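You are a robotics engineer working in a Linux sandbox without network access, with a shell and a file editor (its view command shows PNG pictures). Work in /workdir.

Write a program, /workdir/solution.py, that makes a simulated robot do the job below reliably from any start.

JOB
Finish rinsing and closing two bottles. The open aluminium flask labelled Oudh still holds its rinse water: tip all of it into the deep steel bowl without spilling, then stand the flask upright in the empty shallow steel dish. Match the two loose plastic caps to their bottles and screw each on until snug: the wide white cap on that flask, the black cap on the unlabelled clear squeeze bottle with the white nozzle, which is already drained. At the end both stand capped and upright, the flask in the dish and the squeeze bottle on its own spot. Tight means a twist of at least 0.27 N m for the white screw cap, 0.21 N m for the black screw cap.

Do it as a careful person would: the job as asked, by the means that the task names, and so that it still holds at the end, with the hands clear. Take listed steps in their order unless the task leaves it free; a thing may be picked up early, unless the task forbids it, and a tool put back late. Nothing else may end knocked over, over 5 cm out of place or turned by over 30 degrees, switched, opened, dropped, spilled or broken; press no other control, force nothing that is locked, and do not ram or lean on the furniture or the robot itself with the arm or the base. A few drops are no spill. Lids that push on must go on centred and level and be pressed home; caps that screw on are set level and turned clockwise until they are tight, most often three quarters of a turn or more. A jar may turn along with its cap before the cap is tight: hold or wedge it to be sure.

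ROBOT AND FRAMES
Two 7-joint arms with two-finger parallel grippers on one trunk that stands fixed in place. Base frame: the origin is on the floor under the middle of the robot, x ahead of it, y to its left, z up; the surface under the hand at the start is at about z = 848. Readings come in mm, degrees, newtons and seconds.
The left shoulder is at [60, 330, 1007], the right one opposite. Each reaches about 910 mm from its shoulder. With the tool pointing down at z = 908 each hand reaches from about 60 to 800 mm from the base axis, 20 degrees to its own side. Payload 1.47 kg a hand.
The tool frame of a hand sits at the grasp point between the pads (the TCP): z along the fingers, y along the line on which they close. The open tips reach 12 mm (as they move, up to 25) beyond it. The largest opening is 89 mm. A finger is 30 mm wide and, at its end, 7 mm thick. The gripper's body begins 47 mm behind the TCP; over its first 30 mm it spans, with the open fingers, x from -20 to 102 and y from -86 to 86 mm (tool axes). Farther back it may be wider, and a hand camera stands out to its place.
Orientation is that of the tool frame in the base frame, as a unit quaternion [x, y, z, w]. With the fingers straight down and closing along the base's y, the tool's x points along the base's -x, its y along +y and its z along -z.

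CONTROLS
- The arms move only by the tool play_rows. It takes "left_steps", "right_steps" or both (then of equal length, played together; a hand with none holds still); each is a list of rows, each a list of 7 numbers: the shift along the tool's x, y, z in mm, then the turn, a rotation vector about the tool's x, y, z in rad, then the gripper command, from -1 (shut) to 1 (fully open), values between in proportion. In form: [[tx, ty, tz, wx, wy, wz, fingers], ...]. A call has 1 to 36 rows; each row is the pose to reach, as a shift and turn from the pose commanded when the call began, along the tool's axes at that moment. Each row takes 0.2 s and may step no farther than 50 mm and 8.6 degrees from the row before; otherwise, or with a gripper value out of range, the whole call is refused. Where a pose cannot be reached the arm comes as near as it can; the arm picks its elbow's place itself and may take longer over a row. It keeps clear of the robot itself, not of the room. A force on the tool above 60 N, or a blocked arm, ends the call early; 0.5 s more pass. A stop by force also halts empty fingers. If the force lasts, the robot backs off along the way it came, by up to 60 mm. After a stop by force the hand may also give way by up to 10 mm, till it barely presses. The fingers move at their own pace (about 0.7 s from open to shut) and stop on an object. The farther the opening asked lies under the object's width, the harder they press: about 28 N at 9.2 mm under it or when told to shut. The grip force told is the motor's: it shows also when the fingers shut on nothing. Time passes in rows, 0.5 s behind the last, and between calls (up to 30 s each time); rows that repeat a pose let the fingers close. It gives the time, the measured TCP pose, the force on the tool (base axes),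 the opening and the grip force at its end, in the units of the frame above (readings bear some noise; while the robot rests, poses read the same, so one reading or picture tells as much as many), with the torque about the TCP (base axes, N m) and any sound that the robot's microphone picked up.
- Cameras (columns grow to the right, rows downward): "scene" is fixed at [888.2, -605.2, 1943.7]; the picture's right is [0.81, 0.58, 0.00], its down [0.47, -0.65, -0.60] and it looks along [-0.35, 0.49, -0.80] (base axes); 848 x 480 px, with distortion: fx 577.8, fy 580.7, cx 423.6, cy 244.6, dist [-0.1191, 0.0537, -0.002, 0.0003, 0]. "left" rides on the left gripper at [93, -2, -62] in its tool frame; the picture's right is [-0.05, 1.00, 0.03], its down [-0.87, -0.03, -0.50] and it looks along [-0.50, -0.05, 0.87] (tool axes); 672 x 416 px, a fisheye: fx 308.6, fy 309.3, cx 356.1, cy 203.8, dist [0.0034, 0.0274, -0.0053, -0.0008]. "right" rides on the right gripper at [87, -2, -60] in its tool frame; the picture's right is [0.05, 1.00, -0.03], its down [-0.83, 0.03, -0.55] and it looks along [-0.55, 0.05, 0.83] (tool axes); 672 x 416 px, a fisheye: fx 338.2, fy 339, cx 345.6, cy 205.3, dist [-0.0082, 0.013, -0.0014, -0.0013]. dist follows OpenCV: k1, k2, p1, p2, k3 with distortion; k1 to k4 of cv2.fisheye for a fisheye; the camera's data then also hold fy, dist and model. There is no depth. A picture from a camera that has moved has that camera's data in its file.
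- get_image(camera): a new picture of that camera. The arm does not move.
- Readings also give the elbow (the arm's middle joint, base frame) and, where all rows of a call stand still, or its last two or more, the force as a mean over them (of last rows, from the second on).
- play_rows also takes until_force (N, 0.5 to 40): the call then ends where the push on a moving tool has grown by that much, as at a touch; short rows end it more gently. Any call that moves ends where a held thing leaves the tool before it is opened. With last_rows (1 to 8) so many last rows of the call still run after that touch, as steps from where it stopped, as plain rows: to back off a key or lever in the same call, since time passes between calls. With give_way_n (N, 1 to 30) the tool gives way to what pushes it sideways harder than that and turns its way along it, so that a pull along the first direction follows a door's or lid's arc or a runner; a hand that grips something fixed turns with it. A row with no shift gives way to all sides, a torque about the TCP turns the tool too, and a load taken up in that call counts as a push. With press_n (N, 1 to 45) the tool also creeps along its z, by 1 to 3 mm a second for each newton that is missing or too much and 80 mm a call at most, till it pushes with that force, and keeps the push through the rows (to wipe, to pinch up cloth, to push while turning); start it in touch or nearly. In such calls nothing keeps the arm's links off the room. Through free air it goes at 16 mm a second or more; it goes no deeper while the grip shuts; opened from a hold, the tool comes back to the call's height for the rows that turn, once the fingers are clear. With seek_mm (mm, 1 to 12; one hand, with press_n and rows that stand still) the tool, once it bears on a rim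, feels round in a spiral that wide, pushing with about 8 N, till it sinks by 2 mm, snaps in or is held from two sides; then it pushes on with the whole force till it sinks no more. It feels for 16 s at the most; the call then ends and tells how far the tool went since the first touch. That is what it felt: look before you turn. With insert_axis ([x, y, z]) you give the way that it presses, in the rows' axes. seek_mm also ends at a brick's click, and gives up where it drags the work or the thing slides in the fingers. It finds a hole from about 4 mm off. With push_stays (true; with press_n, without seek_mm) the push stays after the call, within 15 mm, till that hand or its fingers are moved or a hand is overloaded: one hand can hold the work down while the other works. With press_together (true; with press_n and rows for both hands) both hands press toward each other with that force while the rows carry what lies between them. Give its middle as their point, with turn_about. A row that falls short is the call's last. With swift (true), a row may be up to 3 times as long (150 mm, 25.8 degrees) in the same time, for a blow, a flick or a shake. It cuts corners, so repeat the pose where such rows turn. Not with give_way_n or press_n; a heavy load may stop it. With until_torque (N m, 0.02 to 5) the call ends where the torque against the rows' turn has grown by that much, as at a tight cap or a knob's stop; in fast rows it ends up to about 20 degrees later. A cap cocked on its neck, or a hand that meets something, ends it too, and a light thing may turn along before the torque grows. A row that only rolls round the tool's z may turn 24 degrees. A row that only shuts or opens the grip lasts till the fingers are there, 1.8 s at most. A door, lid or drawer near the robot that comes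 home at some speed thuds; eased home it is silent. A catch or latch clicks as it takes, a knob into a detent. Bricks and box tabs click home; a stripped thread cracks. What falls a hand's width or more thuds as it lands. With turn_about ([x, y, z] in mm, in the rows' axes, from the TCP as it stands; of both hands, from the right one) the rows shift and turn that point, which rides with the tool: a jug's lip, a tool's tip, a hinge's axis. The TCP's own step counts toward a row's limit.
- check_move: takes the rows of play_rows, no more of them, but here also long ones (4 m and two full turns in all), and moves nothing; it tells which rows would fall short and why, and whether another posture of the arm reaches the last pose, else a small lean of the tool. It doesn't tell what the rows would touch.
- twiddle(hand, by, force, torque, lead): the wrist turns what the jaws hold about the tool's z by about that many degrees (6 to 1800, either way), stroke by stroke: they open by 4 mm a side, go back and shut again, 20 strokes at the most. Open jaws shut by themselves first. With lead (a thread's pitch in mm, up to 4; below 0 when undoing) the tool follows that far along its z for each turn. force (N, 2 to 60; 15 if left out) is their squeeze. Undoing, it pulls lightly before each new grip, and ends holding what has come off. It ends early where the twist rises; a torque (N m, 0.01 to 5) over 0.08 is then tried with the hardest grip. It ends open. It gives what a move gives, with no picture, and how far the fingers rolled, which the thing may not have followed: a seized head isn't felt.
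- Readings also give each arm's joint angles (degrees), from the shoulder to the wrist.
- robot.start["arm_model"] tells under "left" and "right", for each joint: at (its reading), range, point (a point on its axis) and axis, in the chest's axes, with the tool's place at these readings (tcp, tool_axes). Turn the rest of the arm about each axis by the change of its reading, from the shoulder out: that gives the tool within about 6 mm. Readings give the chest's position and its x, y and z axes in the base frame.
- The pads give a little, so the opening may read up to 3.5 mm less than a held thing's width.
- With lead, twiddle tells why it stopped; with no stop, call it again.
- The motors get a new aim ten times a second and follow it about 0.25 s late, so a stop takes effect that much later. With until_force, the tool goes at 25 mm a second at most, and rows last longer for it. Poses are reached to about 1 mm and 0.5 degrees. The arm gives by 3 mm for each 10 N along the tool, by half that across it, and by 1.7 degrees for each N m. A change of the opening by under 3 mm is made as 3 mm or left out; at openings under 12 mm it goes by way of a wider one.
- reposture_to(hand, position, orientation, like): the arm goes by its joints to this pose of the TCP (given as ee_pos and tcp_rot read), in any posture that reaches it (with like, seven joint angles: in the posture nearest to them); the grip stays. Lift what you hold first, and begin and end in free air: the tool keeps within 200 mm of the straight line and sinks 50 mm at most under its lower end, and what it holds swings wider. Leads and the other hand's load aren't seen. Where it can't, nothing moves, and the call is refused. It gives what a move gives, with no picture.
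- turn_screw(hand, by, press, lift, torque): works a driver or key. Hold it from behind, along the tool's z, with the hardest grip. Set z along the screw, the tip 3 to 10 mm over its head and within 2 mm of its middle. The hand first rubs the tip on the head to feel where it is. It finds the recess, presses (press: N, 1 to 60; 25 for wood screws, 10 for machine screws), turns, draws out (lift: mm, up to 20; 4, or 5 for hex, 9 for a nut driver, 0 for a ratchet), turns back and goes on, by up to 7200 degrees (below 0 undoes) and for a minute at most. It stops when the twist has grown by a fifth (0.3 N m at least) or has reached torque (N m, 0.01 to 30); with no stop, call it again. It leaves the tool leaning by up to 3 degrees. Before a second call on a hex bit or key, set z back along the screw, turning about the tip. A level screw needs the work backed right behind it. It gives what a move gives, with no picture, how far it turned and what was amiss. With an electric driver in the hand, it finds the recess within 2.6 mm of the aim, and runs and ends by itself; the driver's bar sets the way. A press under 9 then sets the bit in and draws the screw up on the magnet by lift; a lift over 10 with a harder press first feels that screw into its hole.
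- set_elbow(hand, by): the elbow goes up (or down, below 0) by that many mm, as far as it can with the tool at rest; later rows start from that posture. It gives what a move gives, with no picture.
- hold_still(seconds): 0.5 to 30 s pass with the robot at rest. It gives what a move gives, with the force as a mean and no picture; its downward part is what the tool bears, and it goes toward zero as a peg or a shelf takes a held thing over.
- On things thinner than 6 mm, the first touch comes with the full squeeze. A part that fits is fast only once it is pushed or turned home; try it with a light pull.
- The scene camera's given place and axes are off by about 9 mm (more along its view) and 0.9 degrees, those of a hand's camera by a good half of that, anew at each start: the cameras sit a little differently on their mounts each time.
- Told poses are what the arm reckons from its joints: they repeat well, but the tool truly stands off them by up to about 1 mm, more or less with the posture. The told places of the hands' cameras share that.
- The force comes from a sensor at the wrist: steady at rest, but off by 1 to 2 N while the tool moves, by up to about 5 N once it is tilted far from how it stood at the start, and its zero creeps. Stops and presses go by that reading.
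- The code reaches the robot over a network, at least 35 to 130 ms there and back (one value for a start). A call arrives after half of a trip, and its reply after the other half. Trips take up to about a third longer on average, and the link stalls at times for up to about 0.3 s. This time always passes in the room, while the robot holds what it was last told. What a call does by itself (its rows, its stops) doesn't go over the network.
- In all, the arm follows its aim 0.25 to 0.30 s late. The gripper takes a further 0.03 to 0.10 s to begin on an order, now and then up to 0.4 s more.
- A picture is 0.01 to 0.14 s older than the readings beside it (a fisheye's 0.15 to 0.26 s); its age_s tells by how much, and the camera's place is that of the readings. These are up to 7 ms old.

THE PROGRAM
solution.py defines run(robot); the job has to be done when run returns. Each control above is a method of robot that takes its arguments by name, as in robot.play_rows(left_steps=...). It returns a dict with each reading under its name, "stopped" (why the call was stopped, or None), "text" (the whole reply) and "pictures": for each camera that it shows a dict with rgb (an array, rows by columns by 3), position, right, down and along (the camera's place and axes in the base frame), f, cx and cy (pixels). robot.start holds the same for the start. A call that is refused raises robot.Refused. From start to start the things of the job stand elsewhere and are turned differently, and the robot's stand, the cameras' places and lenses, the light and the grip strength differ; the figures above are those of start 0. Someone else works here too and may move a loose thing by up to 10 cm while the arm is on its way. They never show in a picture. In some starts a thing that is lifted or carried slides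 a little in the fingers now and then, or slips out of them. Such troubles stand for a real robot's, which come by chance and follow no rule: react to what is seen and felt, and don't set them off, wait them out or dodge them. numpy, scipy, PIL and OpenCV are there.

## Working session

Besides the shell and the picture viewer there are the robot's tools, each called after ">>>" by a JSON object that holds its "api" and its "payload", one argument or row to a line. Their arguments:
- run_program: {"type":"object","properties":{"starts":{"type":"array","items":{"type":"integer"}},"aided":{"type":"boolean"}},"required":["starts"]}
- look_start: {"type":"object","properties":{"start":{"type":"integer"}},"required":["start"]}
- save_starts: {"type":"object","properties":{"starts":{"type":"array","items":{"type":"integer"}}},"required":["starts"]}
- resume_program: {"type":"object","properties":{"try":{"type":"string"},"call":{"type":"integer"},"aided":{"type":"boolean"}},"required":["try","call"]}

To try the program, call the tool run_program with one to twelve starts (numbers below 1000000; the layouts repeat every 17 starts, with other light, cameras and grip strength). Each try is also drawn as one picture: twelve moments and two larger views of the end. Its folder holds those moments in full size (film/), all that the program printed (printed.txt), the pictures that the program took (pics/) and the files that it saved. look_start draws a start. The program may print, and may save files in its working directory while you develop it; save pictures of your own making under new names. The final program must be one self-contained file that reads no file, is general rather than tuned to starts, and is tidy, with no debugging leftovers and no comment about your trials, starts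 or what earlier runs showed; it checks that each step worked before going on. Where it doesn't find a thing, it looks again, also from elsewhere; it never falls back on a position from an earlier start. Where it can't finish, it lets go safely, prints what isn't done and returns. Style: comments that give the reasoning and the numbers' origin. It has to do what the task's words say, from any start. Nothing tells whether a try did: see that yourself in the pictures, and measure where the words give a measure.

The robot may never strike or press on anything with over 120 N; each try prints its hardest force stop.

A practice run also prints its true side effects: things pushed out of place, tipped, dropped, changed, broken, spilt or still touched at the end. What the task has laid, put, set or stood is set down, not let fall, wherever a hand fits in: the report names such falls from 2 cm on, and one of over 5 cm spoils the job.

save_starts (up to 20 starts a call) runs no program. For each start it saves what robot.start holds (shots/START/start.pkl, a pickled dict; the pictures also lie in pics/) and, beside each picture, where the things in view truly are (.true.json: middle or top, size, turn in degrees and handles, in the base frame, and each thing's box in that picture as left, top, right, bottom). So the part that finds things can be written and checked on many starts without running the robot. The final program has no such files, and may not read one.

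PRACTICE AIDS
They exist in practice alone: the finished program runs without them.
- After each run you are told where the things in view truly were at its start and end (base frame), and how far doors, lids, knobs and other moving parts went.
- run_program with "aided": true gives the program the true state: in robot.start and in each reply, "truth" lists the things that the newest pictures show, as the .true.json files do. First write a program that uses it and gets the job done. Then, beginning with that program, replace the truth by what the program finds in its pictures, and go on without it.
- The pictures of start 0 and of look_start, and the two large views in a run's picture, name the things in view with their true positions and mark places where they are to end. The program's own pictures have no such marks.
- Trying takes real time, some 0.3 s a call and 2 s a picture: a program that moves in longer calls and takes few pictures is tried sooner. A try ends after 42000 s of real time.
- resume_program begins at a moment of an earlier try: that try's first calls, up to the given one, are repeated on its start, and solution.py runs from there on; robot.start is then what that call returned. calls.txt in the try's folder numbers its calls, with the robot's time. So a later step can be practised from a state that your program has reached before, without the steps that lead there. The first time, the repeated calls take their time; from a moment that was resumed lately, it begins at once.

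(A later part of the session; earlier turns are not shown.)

View /workdir/runs/014_start1/film.png

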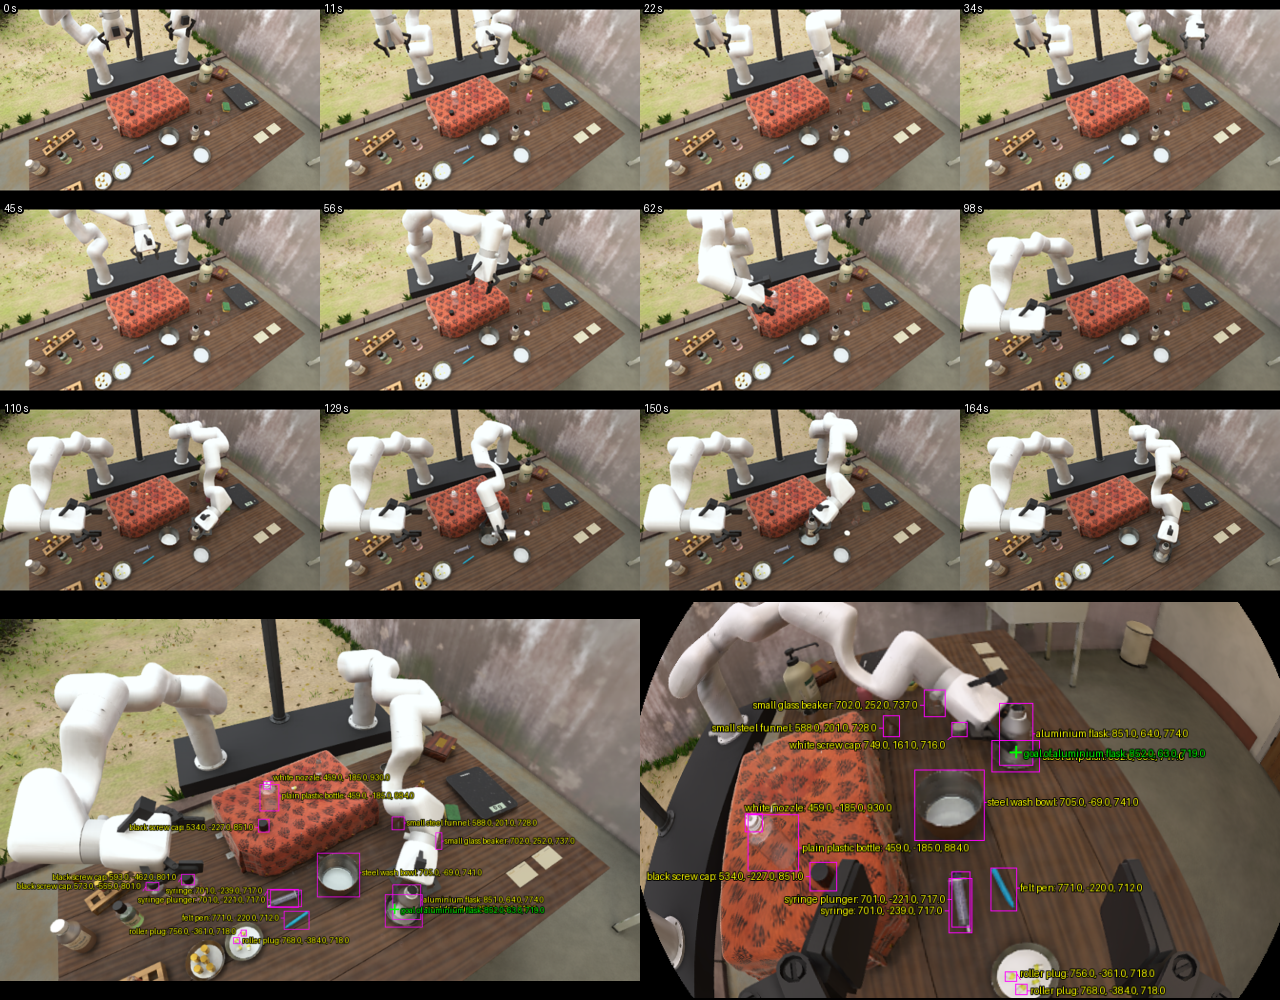

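```bash
cd /workdir && ls && ls src dev runs && wc -l src/* && cat dev/build.sh && cat src/p1_head.py src/p2_cam.py
```

```text
dev
m.png
m0.png
m1.png
m2.png
pics
runs
shots
solution.py
src
start0
tab.py
dev:
build.sh
cal0.pkl
cal1.pkl
cal11.pkl
cal13.pkl
cal2.pkl
cal3.pkl
cal4.pkl
cal7.pkl
com.py
dbg.py
e1.py
e10.py
e2.py
e3.py
e4.py
e5.py
e6.py
e7.py
e8.py
e9.py
found0.pkl
found1.pkl
found11.pkl
found13.pkl
found2.pkl
found3.pkl
found4.pkl
found7.pkl
geo.py
kin.py
lib0.py
m.png
m2.png
mont.py
off.py
room0.pkl
room1.pkl
room11.pkl
room13.pkl
room2.pkl
room3.pkl
room4.pkl
room7.pkl
st.py
t.py
vol0.npy
vol11.npy
vol2.npy
vol4.npy

runs:
003_start3
004_start3
005_start3
006_start3
007_start0
008_start0
009_start0
010_start0
011_start0
011_start1
011_start2
011_start3
011_start5
011_start7
011_start8
012_start8
013_start0
013_start1
013_start11
013_start13
013_start2
013_start3
013_start4
013_start7
014_start1
014_start3

src:
p1_head.py
p2_cam.py
p3_room.py
p4_find.py
p5_arm.py
p6_plan.py
p7_rig.py
p8_job.py
   70 src/p1_head.py
  205 src/p2_cam.py
  104 src/p3_room.py
   84 src/p4_find.py
   88 src/p5_arm.py
  341 src/p6_plan.py
  119 src/p7_rig.py
  245 src/p8_job.py
 1256 total
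#!/bin/bash
cd /workdir; cat src/p*.py > solution.py; [ "$1" = final ] || cat dev/dbg.py >> solution.py; python -c "import ast;ast.parse(open('/workdir/solution.py').read())"; wc -l solution.py
import itertools
import math
from dataclasses import dataclass, replace

import cv2
import numpy as np
from scipy import ndimage, optimize
from scipy.spatial.distance import cdist
from scipy.spatial.transform import Rotation

HANDS = ("left", "right")
OTHER = {"left": "right", "right": "left"}
SIDE = {"left": 1, "right": -1}
UP = np.array([0.0, 0.0, 1.0])
OPEN = 89


def turn(axis, degrees):
    """Matrices of turns about 'x', 'y' or 'z'."""
    i, j = {"x": (1, 2), "y": (2, 0), "z": (0, 1)}[axis]
    matrix = np.zeros(np.shape(degrees) + (3, 3)) + np.eye(3)
    matrix[..., i, i] = matrix[..., j, j] = np.cos(np.radians(degrees))
    matrix[..., j, i] = np.sin(np.radians(degrees))
    matrix[..., i, j] = -matrix[..., j, i]
    return matrix


# A pose is seven numbers. After the TCP's place come the azimuth toward which the tool leans and its pitch from
# straight down (the camera is on the upper, far side), then a tilt of hand and load toward (azimuth - swing).
# Straight lines between poses without tilt keep a load upright.
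AZIMUTH, PITCH, TILT, SWING = range(3, 7)


def pose_at(place, azimuth, pitch, tilt=0, swing=0):
    return np.array([*place, azimuth, pitch, tilt, swing], float)


def shifted(pose, shift):
    return pose + np.r_[shift, 0, 0, 0, 0]


def load_axes(pose):
    """Axes of a thing that was gripped upright: x away from the hand, z along the thing."""
    return turn("z", pose[..., AZIMUTH] - pose[..., SWING]) @ turn("y", pose[..., TILT]) @ turn("z", pose[..., SWING])


def tool_axes(pose):
    return load_axes(pose) @ turn("y", -pose[..., PITCH]) * (1, -1, -1)


def heading(azimuth):
    return turn("z", azimuth)[..., 0]


def bearing(vector):
    return math.degrees(math.atan2(vector[1], vector[0]))


def apart(a, b):
    """Level distance."""
    return np.linalg.norm(a[..., :2] - b[..., :2], axis=-1)


def blur(image, sigma):
    return cv2.GaussianBlur(image, (0, 0), sigma)


def fingertip(gap):
    """How far the fingers end beyond the TCP: they swing on parallel links."""
    return np.interp(gap, [25, 45, 65, 89], [25, 23, 19.5, 12])

class View:
    """One picture of a hand's fisheye camera, with its geometry."""

    def __init__(self, picture, hand, tool, mount, screens):
        """The tool is given as TCP, axes and opening; screens are balls (middles, radii) that hide the room."""
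        self.hand, self.tool, self.screens = hand, tool, screens
        self.rgb = np.asarray(picture["rgb"], np.float32)
        self.grey = self.rgb.mean(2)
        self.f = np.array([picture["f"], picture["fy"]], float)
        self.centre = np.array([picture["cx"], picture["cy"]], float)
        self.dist = np.r_[1.0, picture["dist"]][::-1]
        told = Rotation.from_matrix(np.array([picture[k] for k in ("right", "down", "along")]).T)
        self.told = np.array(picture["position"], float), told.as_matrix()
        self.remount(mount)
        self.valid = self.free_pixels()
        level = np.log(blur(self.rgb, 1) + 8)
        self.redness = level[..., 0] - level[..., 1]
        # Colour casts differ from picture to picture, but the cloth is always redder than most of one.
        red = (self.redness > np.median(self.redness[self.valid > 0]) + 0.12).astype(np.float32)
        self.reddish = cv2.morphologyEx(red, cv2.MORPH_CLOSE, np.ones((15, 15))) * self.valid

    def remount(self, error):
        """Correct the told place by the mount's error: shift (mm) and turn (degrees) in camera axes."""
        place, axes = self.told
        self.place = place + axes @ error[:3]
        self.axes = axes @ Rotation.from_rotvec(np.radians(error[3:])).as_matrix()

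    def project(self, points):
        q = (points - self.place) @ self.axes
        r = np.hypot(q[..., 0], q[..., 1]) + 1e-9
        angle = np.minimum(np.arctan2(r, q[..., 2]), 1.4)
        scale = angle * np.polyval(self.dist, angle * angle) / r
        return q[..., :2] * scale[..., None] * self.f + self.centre

    def rays(self, pixels):
        m = (pixels - self.centre) / self.f
        r = np.hypot(m[..., 0], m[..., 1]) + 1e-9
        angle = r
        for _ in range(6):
            angle = r / np.polyval(self.dist, angle * angle)
        return np.concatenate([m * (np.sin(angle) / r)[..., None], np.cos(angle)[..., None]], -1) @ self.axes.T

    def on_plane(self, pixels, z):
        d = self.rays(pixels)
        return self.place + d * ((z - self.place[2]) / d[..., 2])[..., None]

    def free_pixels(self):
        """1 where a pixel shows the room: inside the lens's circle, and neither an own finger nor a screen."""
        tcp, axes, gap = self.tool
        lit = (blur(self.grey, 1) > 6).astype(np.uint8)
        rows, columns = np.indices(lit.shape)
        inner = np.hypot(columns - self.centre[0], rows - self.centre[1]) < 300
        valid = cv2.erode(lit | inner.astype(np.uint8), np.ones((7, 7), np.uint8))
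        pad, link = ((-2, -2), (10, -2), (-2, 45), (14, 45)), ((4, 34), (19, 34), (50, 70), (4, 70))
        for side, part in itertools.product((-1, 1), (pad, link)):
            corners = [(x, side * (gap / 2 + y), fingertip(gap) - z) for x in (-16, 17) for y, z in part]
            hull = cv2.convexHull(self.project(tcp + np.array(corners) @ axes.T).astype(np.int32))
            cv2.fillConvexPoly(valid, hull, 0)
        for middle, radius in zip(*self.screens):
            sight = middle - self.place
            if sight @ self.axes[:, 2] > 0.2 * np.linalg.norm(sight):
                outline = middle + (radius + 2) * heading(np.arange(0, 360, 24))[:, :2] @ np.linalg.svd(sight[None])[2][1:]
                cv2.fillConvexPoly(valid, self.project(outline).astype(np.int32), 0)
        return valid.astype(np.float32)

    def sample(self, points, *images):
        """The images' values where these points of the room appear (0 outside the picture)."""
        uv = self.project(points).astype(np.float32)
        return [cv2.remap(image, uv[..., 0], uv[..., 1], cv2.INTER_LINEAR) for image in images]


class Grid:
    """Square cells over the work area; rows run along x, columns along y."""

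    def __init__(self, step, low=(180, -620), high=(1060, 620)):
        self.step, self.low = step, np.array(low, float)
        self.xy = np.stack(np.meshgrid(*[np.arange(a, b, step) for a, b in zip(low, high)], indexing="ij"), -1).astype(float)

    def at(self, z):
        return np.dstack([self.xy, np.broadcast_to(z, self.xy.shape[:2])])


def agreement(views, grid, z, where, scale):
    """How well the views' texture (finer than scale, in cells) agrees if it lies on the plane z."""
    total, squares, count = 0, 0, 0
    for view, mask in zip(views, where):
        grey, seen = view.sample(grid.at(z), view.grey, mask)
        seen = (seen > 0.99).astype(np.float32)
        level = np.log(grey + 8)
        detail = (level - blur(level * seen, scale) / (blur(seen, scale) + 1e-6)) * seen
        detail /= np.sqrt(blur(detail ** 2, 2 * scale)) + 0.05
        total, squares, count = total + detail, squares + detail ** 2, count + seen
    return (total ** 2 - squares) / np.maximum(count * (count - 1), 30)


def peak_offset(score):
    """Place of a match's peak from the middle of its window, to a fraction of a cell."""
    i, j = np.unravel_index(score.argmax(), score.shape)
    if score[i, j] < 0.6 or min(i, j) == 0 or max(i, j) == len(score) - 1:
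        return None
    fine = [(a - c) / (2 * (a - 2 * b + c) - 1e-9) for a, b, c in (score[i - 1:i + 2, j], score[i, j - 1:j + 2])]
    return np.array([i, j]) + fine - len(score) // 2


def cloth_matches(views, places, z, search):
    """For each view: numbers of the patches round these places that it shows, and the pixels where it does."""
    half = 16
    edge = half + search
    grid = Grid(1, places.min(0) - edge, places.max(0) + edge + 1)
    flat = []
    for view in views:
        grey, seen = view.sample(grid.at(z), view.grey, view.valid)
        # Oblique and far views blur the pattern; 0.4 pixel a millimetre is the least that still matches.
        offset = view.place - grid.at(z)
        sharpness = view.f[0] * offset[..., 2] / (offset ** 2).sum(-1)
        whole = cv2.erode((seen > 0.99).astype(np.uint8), np.ones((2 * half + 1,) * 2, np.uint8))
        flat.append((blur(grey, 0.8), sharpness * whole * (sharpness > 0.4)))
    found = [([], []) for _ in views]
    for number, (i, j) in enumerate((places - grid.low).astype(int)):
        best = int(np.argmax([quality[i, j] for _, quality in flat]))
        patch = flat[best][0][i - half:i + half + 1, j - half:j + half + 1]
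        for view, (grey, quality), (numbers, pixels) in zip(views, flat, found):
            if quality[i, j] > 0:
                window = grey[i - edge:i + edge + 1, j - edge:j + edge + 1]
                shift = peak_offset(cv2.matchTemplate(window, patch, cv2.TM_CCOEFF_NORMED))
                if shift is not None:
                    numbers.append(number)
                    pixels.append(view.project(np.r_[grid.xy[i, j] + shift * grid.step, z]))
    return [(np.array(n, int), np.array(p).reshape(-1, 2)) for n, p in found]


def cloth_area(views, grid, z):
    """Where on the plane z the views agree on a strong pattern in a reddish colour."""
    score = blur(agreement(views, grid, z, [v.reddish for v in views], 20 / grid.step), 15 / grid.step)
    return largest(score > 0.4 * np.percentile(score, 98)), score.sum()


# Outline of an open finger as its camera sees it: the ends of four straight edges, then the way out of the finger.
# Tool axes, y counted from the pad's face: a finger is 30 mm wide and 7 thick, and its tip a good 11 beyond the TCP.
FINGER_EDGES = [((-10, 0, 11.3), (10, 0, 11.3), (0, -1, 0)), ((-15, 0, 6), (-15, 0, -14), (0, -1, 0)),
                ((15, 3, 11.3), (15, 5, 11.3), (0, 0, 1)), ((15, 7, 9), (15, 7, 5), (0, 1, 0))]


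def finger_outline(views):
    """Points of the fingers' edges in the room, the pixels where the first view has them, and the normals there."""
    view = views[0]
    tcp, axes, gap = view.tool
    # The fingers are the one thing that stays sharp in the mean of a hand's pictures.
    mean = np.mean([v.grey / np.median(v.grey) for v in views], axis=0)
    steps = np.arange(-14, 14, 0.25)
    outline = []
    for side, (first, last, out), t in itertools.product((-1, 1), FINGER_EDGES, (0, 0.5, 1)):
        along, out = (axes @ (np.array(d) * (1, side, 1)) for d in (np.subtract(last, first), out))
        point = tcp + axes @ (np.add(first, (0, gap / 2, 0)) * (1, side, 1)) + t * along
        pixel, ahead, outside = view.project(np.array([point, point + 0.1 * along, point + out]))
        normal = (ahead - pixel)[::-1] * (1, -1)
        normal *= np.sign(normal @ (outside - pixel)) / np.linalg.norm(normal)
        profile = ndimage.map_coordinates(mean, (pixel + steps[:, None] * normal).T[::-1], order=1, mode="nearest")
        rise = ndimage.gaussian_filter1d(np.sqrt(profile), 4, order=1)
        outline.append((point, pixel + steps[rise.argmax()] * normal, normal))
    return (view, *map(np.array, zip(*outline)))


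def calibrate(views):
    """Mount errors of both cameras and the height of the cloth.

    The cloth's pattern has to agree in all views, which fixes the cameras' turn; the fingers have to show
    where they are, which fixes their place.
    """
    coarse = Grid(5)
    heights = np.arange(780, 920, 5.0)
    z = heights[np.argmax([cloth_area(views, coarse, h)[1] for h in heights])]

    def apply(state):
        for view in views:
            view.remount(state[:12].reshape(2, 6)[HANDS.index(view.hand)])

    def misfit(state, matches, fingers):
        apply(state)
        places = np.concatenate([v.on_plane(p, state[12])[:, :2] for v, (_, p) in zip(views, matches)])
        numbers = np.concatenate([n for n, _ in matches])
        means = np.stack([np.bincount(numbers, c) for c in places.T], 1) / np.maximum(np.bincount(numbers), 1)[:, None]
        outlines = [3 * ((pixels - v.project(points)) * normals).sum(1) for v, points, pixels, normals in fingers]
        # The task's 5 mm and 0.5 degrees hold back what the pictures leave open.
        return np.concatenate([(places - means[numbers]).ravel(), *outlines, state[:12] / np.repeat([5, 0.5] * 2, 3)])

    state, fingers = np.r_[np.zeros(12), z], []
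    for search, tolerance in ((18, 2.0), (6, 1.0), (4, 0.7)):
        area = cloth_area(views, coarse, state[12])[0]
        matches = cloth_matches(views, coarse.xy[::4, ::4][area[::4, ::4]], state[12], search)
        fit = optimize.least_squares(misfit, state, args=(matches, fingers), loss="soft_l1", f_scale=tolerance, max_nfev=30)
        state = fit.x
        apply(state)
        fingers = [finger_outline([v for v in views if v.hand == hand]) for hand in HANDS]
    for view in views:
        view.valid = view.free_pixels()
    return dict(zip(HANDS, state[:12].reshape(2, 6))), state[12], np.median(np.abs(fit.fun))


def largest(mask):
    """The largest connected part of a mask, its holes filled."""
    labels, count = ndimage.label(mask)
    return ndimage.binary_fill_holes(labels == 1 + np.argmax(np.bincount(labels.ravel(), minlength=count + 2)[1:]))
```

```bash
cd /workdir && cat src/p3_room.py src/p4_find.py
```

```text
def table_height(views, cloth_z):
    """The plane under the block on which the views agree about the wood's grain, and where they do."""
    grid = Grid(3, (300, -400), (900, 400))
    bare = [v.valid - v.reddish for v in views]
    heights = cloth_z - np.arange(90, 170, 3.0)
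    scores = np.array([agreement(views, grid, z, bare, 4).sum() for z in heights])
    top = np.argsort(scores)[-4:]
    a, b, _ = np.polyfit(heights[top] - heights[0], scores[top], 2)
    z = heights[0] - b / (2 * a)
    score = blur(agreement(views, grid, z, bare, 4), 4)
    return z, grid.at(z)[score > np.percentile(score, 60)]


def hull_of(mask):
    filled = np.zeros(mask.shape, np.uint8)
    cv2.fillConvexPoly(filled, cv2.convexHull(cv2.findNonZero(mask.astype(np.uint8))), 1)
    return filled > 0


def median_at(view, points, image):
    values, seen = view.sample(points[None, ::4], image, view.valid)
    return np.median(values[seen > 0.99], axis=0) if (seen > 0.99).sum() > 30 else None


class Room:
    """The table, the cloth-covered block on it and a height map of all that stands about."""

    def __init__(self, views, cloth_z):
        self.cloth_z = cloth_z
        self.table_z, self.wood_samples = table_height(views, cloth_z)
        self.grid = grid = Grid(4)
        core = ndimage.binary_erosion(cloth_area(views, grid, cloth_z)[0], iterations=6)
        self.cloth_samples = grid.at(cloth_z)[core]
        for view in views:
            self.segment(view)
        self.block = hull_of(largest(self.share(views, "cloth", cloth_z - 3) > 0.8))
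        self.table = hull_of(largest(self.share(views, "wood", self.table_z) > 0.6))
        self.ground = np.where(self.block, cloth_z, self.table_z)
        self.rises = self.carve(views)

    def share(self, views, kind, z):
        """Share of the views that show this kind of surface at each cell of the plane z."""
        pairs = [v.sample(self.grid.at(z), getattr(v, kind), v.valid) for v in views]
        return sum(a * b for a, b in pairs) / np.maximum(sum(b for _, b in pairs), 2)

    def cell(self, image, xy):
        """A map's values at these places."""
        ij = np.clip(np.rint((xy[..., :2] - self.grid.low) / self.grid.step).astype(int), 0, np.array(image.shape) - 1)
        return image[ij[..., 0], ij[..., 1]]

    def segment(self, view):
        """Sort a view's pixels into wood, cloth and things, by the colours that both have in that very picture."""
        level = np.log(blur(view.rgb, 1.2) + 8)
        tint = level[..., :2] - level[..., 1:]
        wood_tint = median_at(view, self.wood_samples, tint)
        cloth_tint = median_at(view, self.cloth_samples, tint)
        if wood_tint is None:
            wood_tint = cloth_tint - (0.35, 0) if cloth_tint is not None else np.median(tint[view.valid > 0], axis=0)
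        limit = wood_tint[0] + 0.2 if cloth_tint is None else (wood_tint[0] + cloth_tint[0]) / 2
        cloth = (tint[..., 0] > limit) & (tint[..., 1] > (wood_tint if cloth_tint is None else cloth_tint)[1] - 0.3)
        wood = (np.linalg.norm(tint - wood_tint, axis=2) < 0.16) & (view.valid > 0) & ~cloth

        def relative(channel, mask):
            weight = mask.astype(np.float32)
            return channel - blur(channel * weight, 22) / (blur(weight, 22) + 1e-6)

        # Steel mirrors the wood's colour, but darker; clear plastic is paler than what it stands on.
        wood &= np.abs(relative(level[..., 1], wood)) < 0.25
        shift = np.hypot(relative(tint[..., 0], wood), relative(tint[..., 1], wood))
        wood &= (np.abs(relative(level[..., 1], wood)) < 0.17) & (shift < 0.08)
        ground = cloth & (relative(level[..., 0], cloth) > 0)
        pale = (relative(level[..., 2], ground) > 0.08) & (relative(tint[..., 0], ground) < -0.07)
        things = (~wood & ~cloth | cloth & pale).astype(np.uint8)
        things = cv2.morphologyEx(things, cv2.MORPH_OPEN, np.ones((3, 3), np.uint8))
        view.things = cv2.morphologyEx(things, cv2.MORPH_CLOSE, np.ones((9, 9), np.uint8)).astype(np.float32)
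        view.wood, view.cloth = wood.astype(np.float32), cloth.astype(np.float32)

    def carve(self, views):
        """Height of the things over the ground: over each footprint, the top at which most views show a thing."""
        backed = []
        for view in views:
            pixels = np.dstack(np.indices(view.grey.shape)[::-1]).astype(float)
            # Only the table and the cloth are known backgrounds, and the block hides what is low behind it.
            on_block = self.cell(self.block, view.on_plane(pixels, self.cloth_z))
            on_table = self.cell(self.table, view.on_plane(pixels, self.table_z)) & ~on_block
            usable = view.valid * (view.rays(pixels)[..., 2] < -0.05)
            backed.append((usable * (on_table | on_block), usable * on_table))
        border = ndimage.binary_dilation(self.block, iterations=8) & ~ndimage.binary_erosion(self.block, iterations=4)
        rises = np.zeros(self.block.shape)
        footprints = None
        for rise in np.arange(4, 220, 6):
            points = self.grid.at(self.ground + rise)
            votes = seen = 0
            for view, masks in zip(views, backed):
                thing, above, below = view.sample(points, view.things, *masks)
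                weight = np.where(points[..., 2] > self.cloth_z, above, below)
                votes, seen = votes + thing * weight, seen + weight
            filled = (votes > 0.7 * seen) & (seen > 1.5)
            if footprints is None:
                footprints = ndimage.binary_opening(filled & ~border & (self.table | self.block), np.ones((2, 2)))
            rises[filled & footprints & (rise < rises + 60)] = rise + 3
        return rises


def arc(radius, height, part, channel, sign=1, count=12):
    """Points of a level circle's edge; angles count from the side that faces the camera."""
    low, high = {"all": (0, 360), "near": (-80, 80), "far": (100, 260)}[part]
    a = np.radians(low + (high - low) * (np.arange(count) + 0.5) / count)
    return [(radius * c, radius * s, height, -s, c, 0, channel, sign) for c, s in zip(np.cos(a), np.sin(a))]


def flanks(radius, low, high, channel, sign=1, count=3):
    """Points of an upright cylinder's two outlines."""
    return [(0, side * radius, h, 0, 0, 1, channel, sign) for side in (-1, 1) for h in np.linspace(low, high, count)]


BRIGHT, PALE, RED = range(3)

# The edges of each thing, in mm from the middle of its foot, and the channel that is higher (1) or lower (-1) inside.
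EDGES = {
    "flask": arc(12.3, 122, "all", BRIGHT, -1, 20) + arc(17.3, 104, "near", BRIGHT, 1, 10) + flanks(29, 40, 75, RED, -1),
    "bottle": arc(9.6, 94.5, "far", PALE) + flanks(10.5, 80, 90, PALE, 1, 4) + arc(11.2, 79, "near", PALE, 1, 6),
    "white cap": arc(17.2, 15.5, "all", PALE, 1, 24) + arc(17.2, 1, "near", RED, -1, 6),
    "black cap": arc(12.6, 26, "all", RED, -1, 20) + flanks(13, 6, 20, BRIGHT, -1) + arc(12.6, 1.5, "near", BRIGHT, -1, 8),
    "capped flask": arc(17.2, 126, "all", PALE, 1, 24) + flanks(29, 40, 75, RED, -1),
    "capped bottle": arc(12.6, 106, "all", RED, -1, 20) + flanks(13, 86, 100, BRIGHT, -1) + arc(12.6, 82, "near", BRIGHT, -1, 8),
    "bowl": arc(41, 6, "far", BRIGHT, 1, 16) + arc(57.5, 65, "far", RED, -1, 16) + arc(56, 64, "near", BRIGHT, 1, 16),
    "dish": arc(41, 3, "all", BRIGHT, 1, 24) + arc(50.5, 16, "all", RED, -1, 24),
}
EDGES = {name: np.array(rows, float) for name, rows in EDGES.items()}


def channels(view):
    """Brightness, paleness (blue, which wood and cloth lack) and redness, each scaled so that 1 is a clear step."""
    if not hasattr(view, "channels"):
        level = np.log(blur(view.rgb, 0.7) + 12)
        red = level[..., 0] - (level[..., 1] + level[..., 2]) / 2
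        view.channels = np.dstack([level.mean(2) / 0.35, level[..., 2] / 0.5, red / 0.16, view.valid]).astype(np.float32)
    return view.channels


def contrast(view, edges, feet, width):
    """For a thing at each of these feet: how clearly the view shows each edge point (-1 to 1), and whether it can."""
    toward = (view.place - feet) * (1, 1, 0)
    toward /= np.linalg.norm(toward, axis=1, keepdims=True)
    frame = np.stack([toward, np.cross(UP, toward), np.broadcast_to(UP, toward.shape)], 1)
    points = feet[:, None] + edges[:, :3] @ frame
    sight = points - view.place
    across = np.cross(edges[:, 3:6] @ frame, sight)
    outward = (edges[:, :3] * (1, 1, 0)) @ frame
    # Never closer to the edge than 1.3 pixels, which is the lens's blur.
    reach = np.maximum(width, 1.3 * np.linalg.norm(sight, axis=2) / view.f[0])
    across *= (np.sign((across * outward).sum(2)) * reach / np.linalg.norm(across, axis=2))[..., None]
    inner, outer = (view.sample(points + side * across, channels(view))[0] for side in (-1, 1))
    step = (inner - outer)[:, np.arange(len(edges)), edges[:, 6].astype(int)] * edges[:, 7]
    seen = np.minimum(inner[..., 3], outer[..., 3]) > 0.99
    return np.tanh(step) * seen, seen


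def evidence(views, edges, feet, width):
    """Mean clearness of a thing's edges over the views; what is mostly out of sight gets little."""
    parts = [contrast(view, edges, feet, width) for view in views]
    seen = sum(s.mean(1) for _, s in parts)
    return sum(c.mean(1) for c, _ in parts) / np.maximum(seen, min(0.7 * len(views), 4))


def refine(views, edges, foot):
    """The foot near this one at which the edges fit best, and the evidence there."""
    for step, width in ((1.5, 2.0), (0.5, 1.0), (0.2, 0.8)):
        offsets = np.array(list(itertools.product(range(-4, 5), range(-4, 5), [0]))) * step
        scores = evidence(views, edges, foot + offsets, width)
        weights = np.exp((scores - scores.max()) / 0.01)
        foot = foot + weights @ offsets / weights.sum()
    return foot, evidence(views, edges, foot[None], 2.0)[0]


def search(views, name, feet, count=4, edges=None):
    """The likeliest places of a thing among these feet, as (foot, evidence), the best first."""
    edges = EDGES[name] if edges is None else edges
    scores = np.concatenate([evidence(views, edges, part, 3.0) for part in np.array_split(feet, 1 + len(feet) // 4000)])
    found = []
    for _ in range(count):
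        foot = feet[scores.argmax()]
        found.append(refine(views, edges, foot))
        scores[np.linalg.norm(feet - foot, axis=1) < 30] = -1
    return sorted(found, key=lambda f: -f[1])
```

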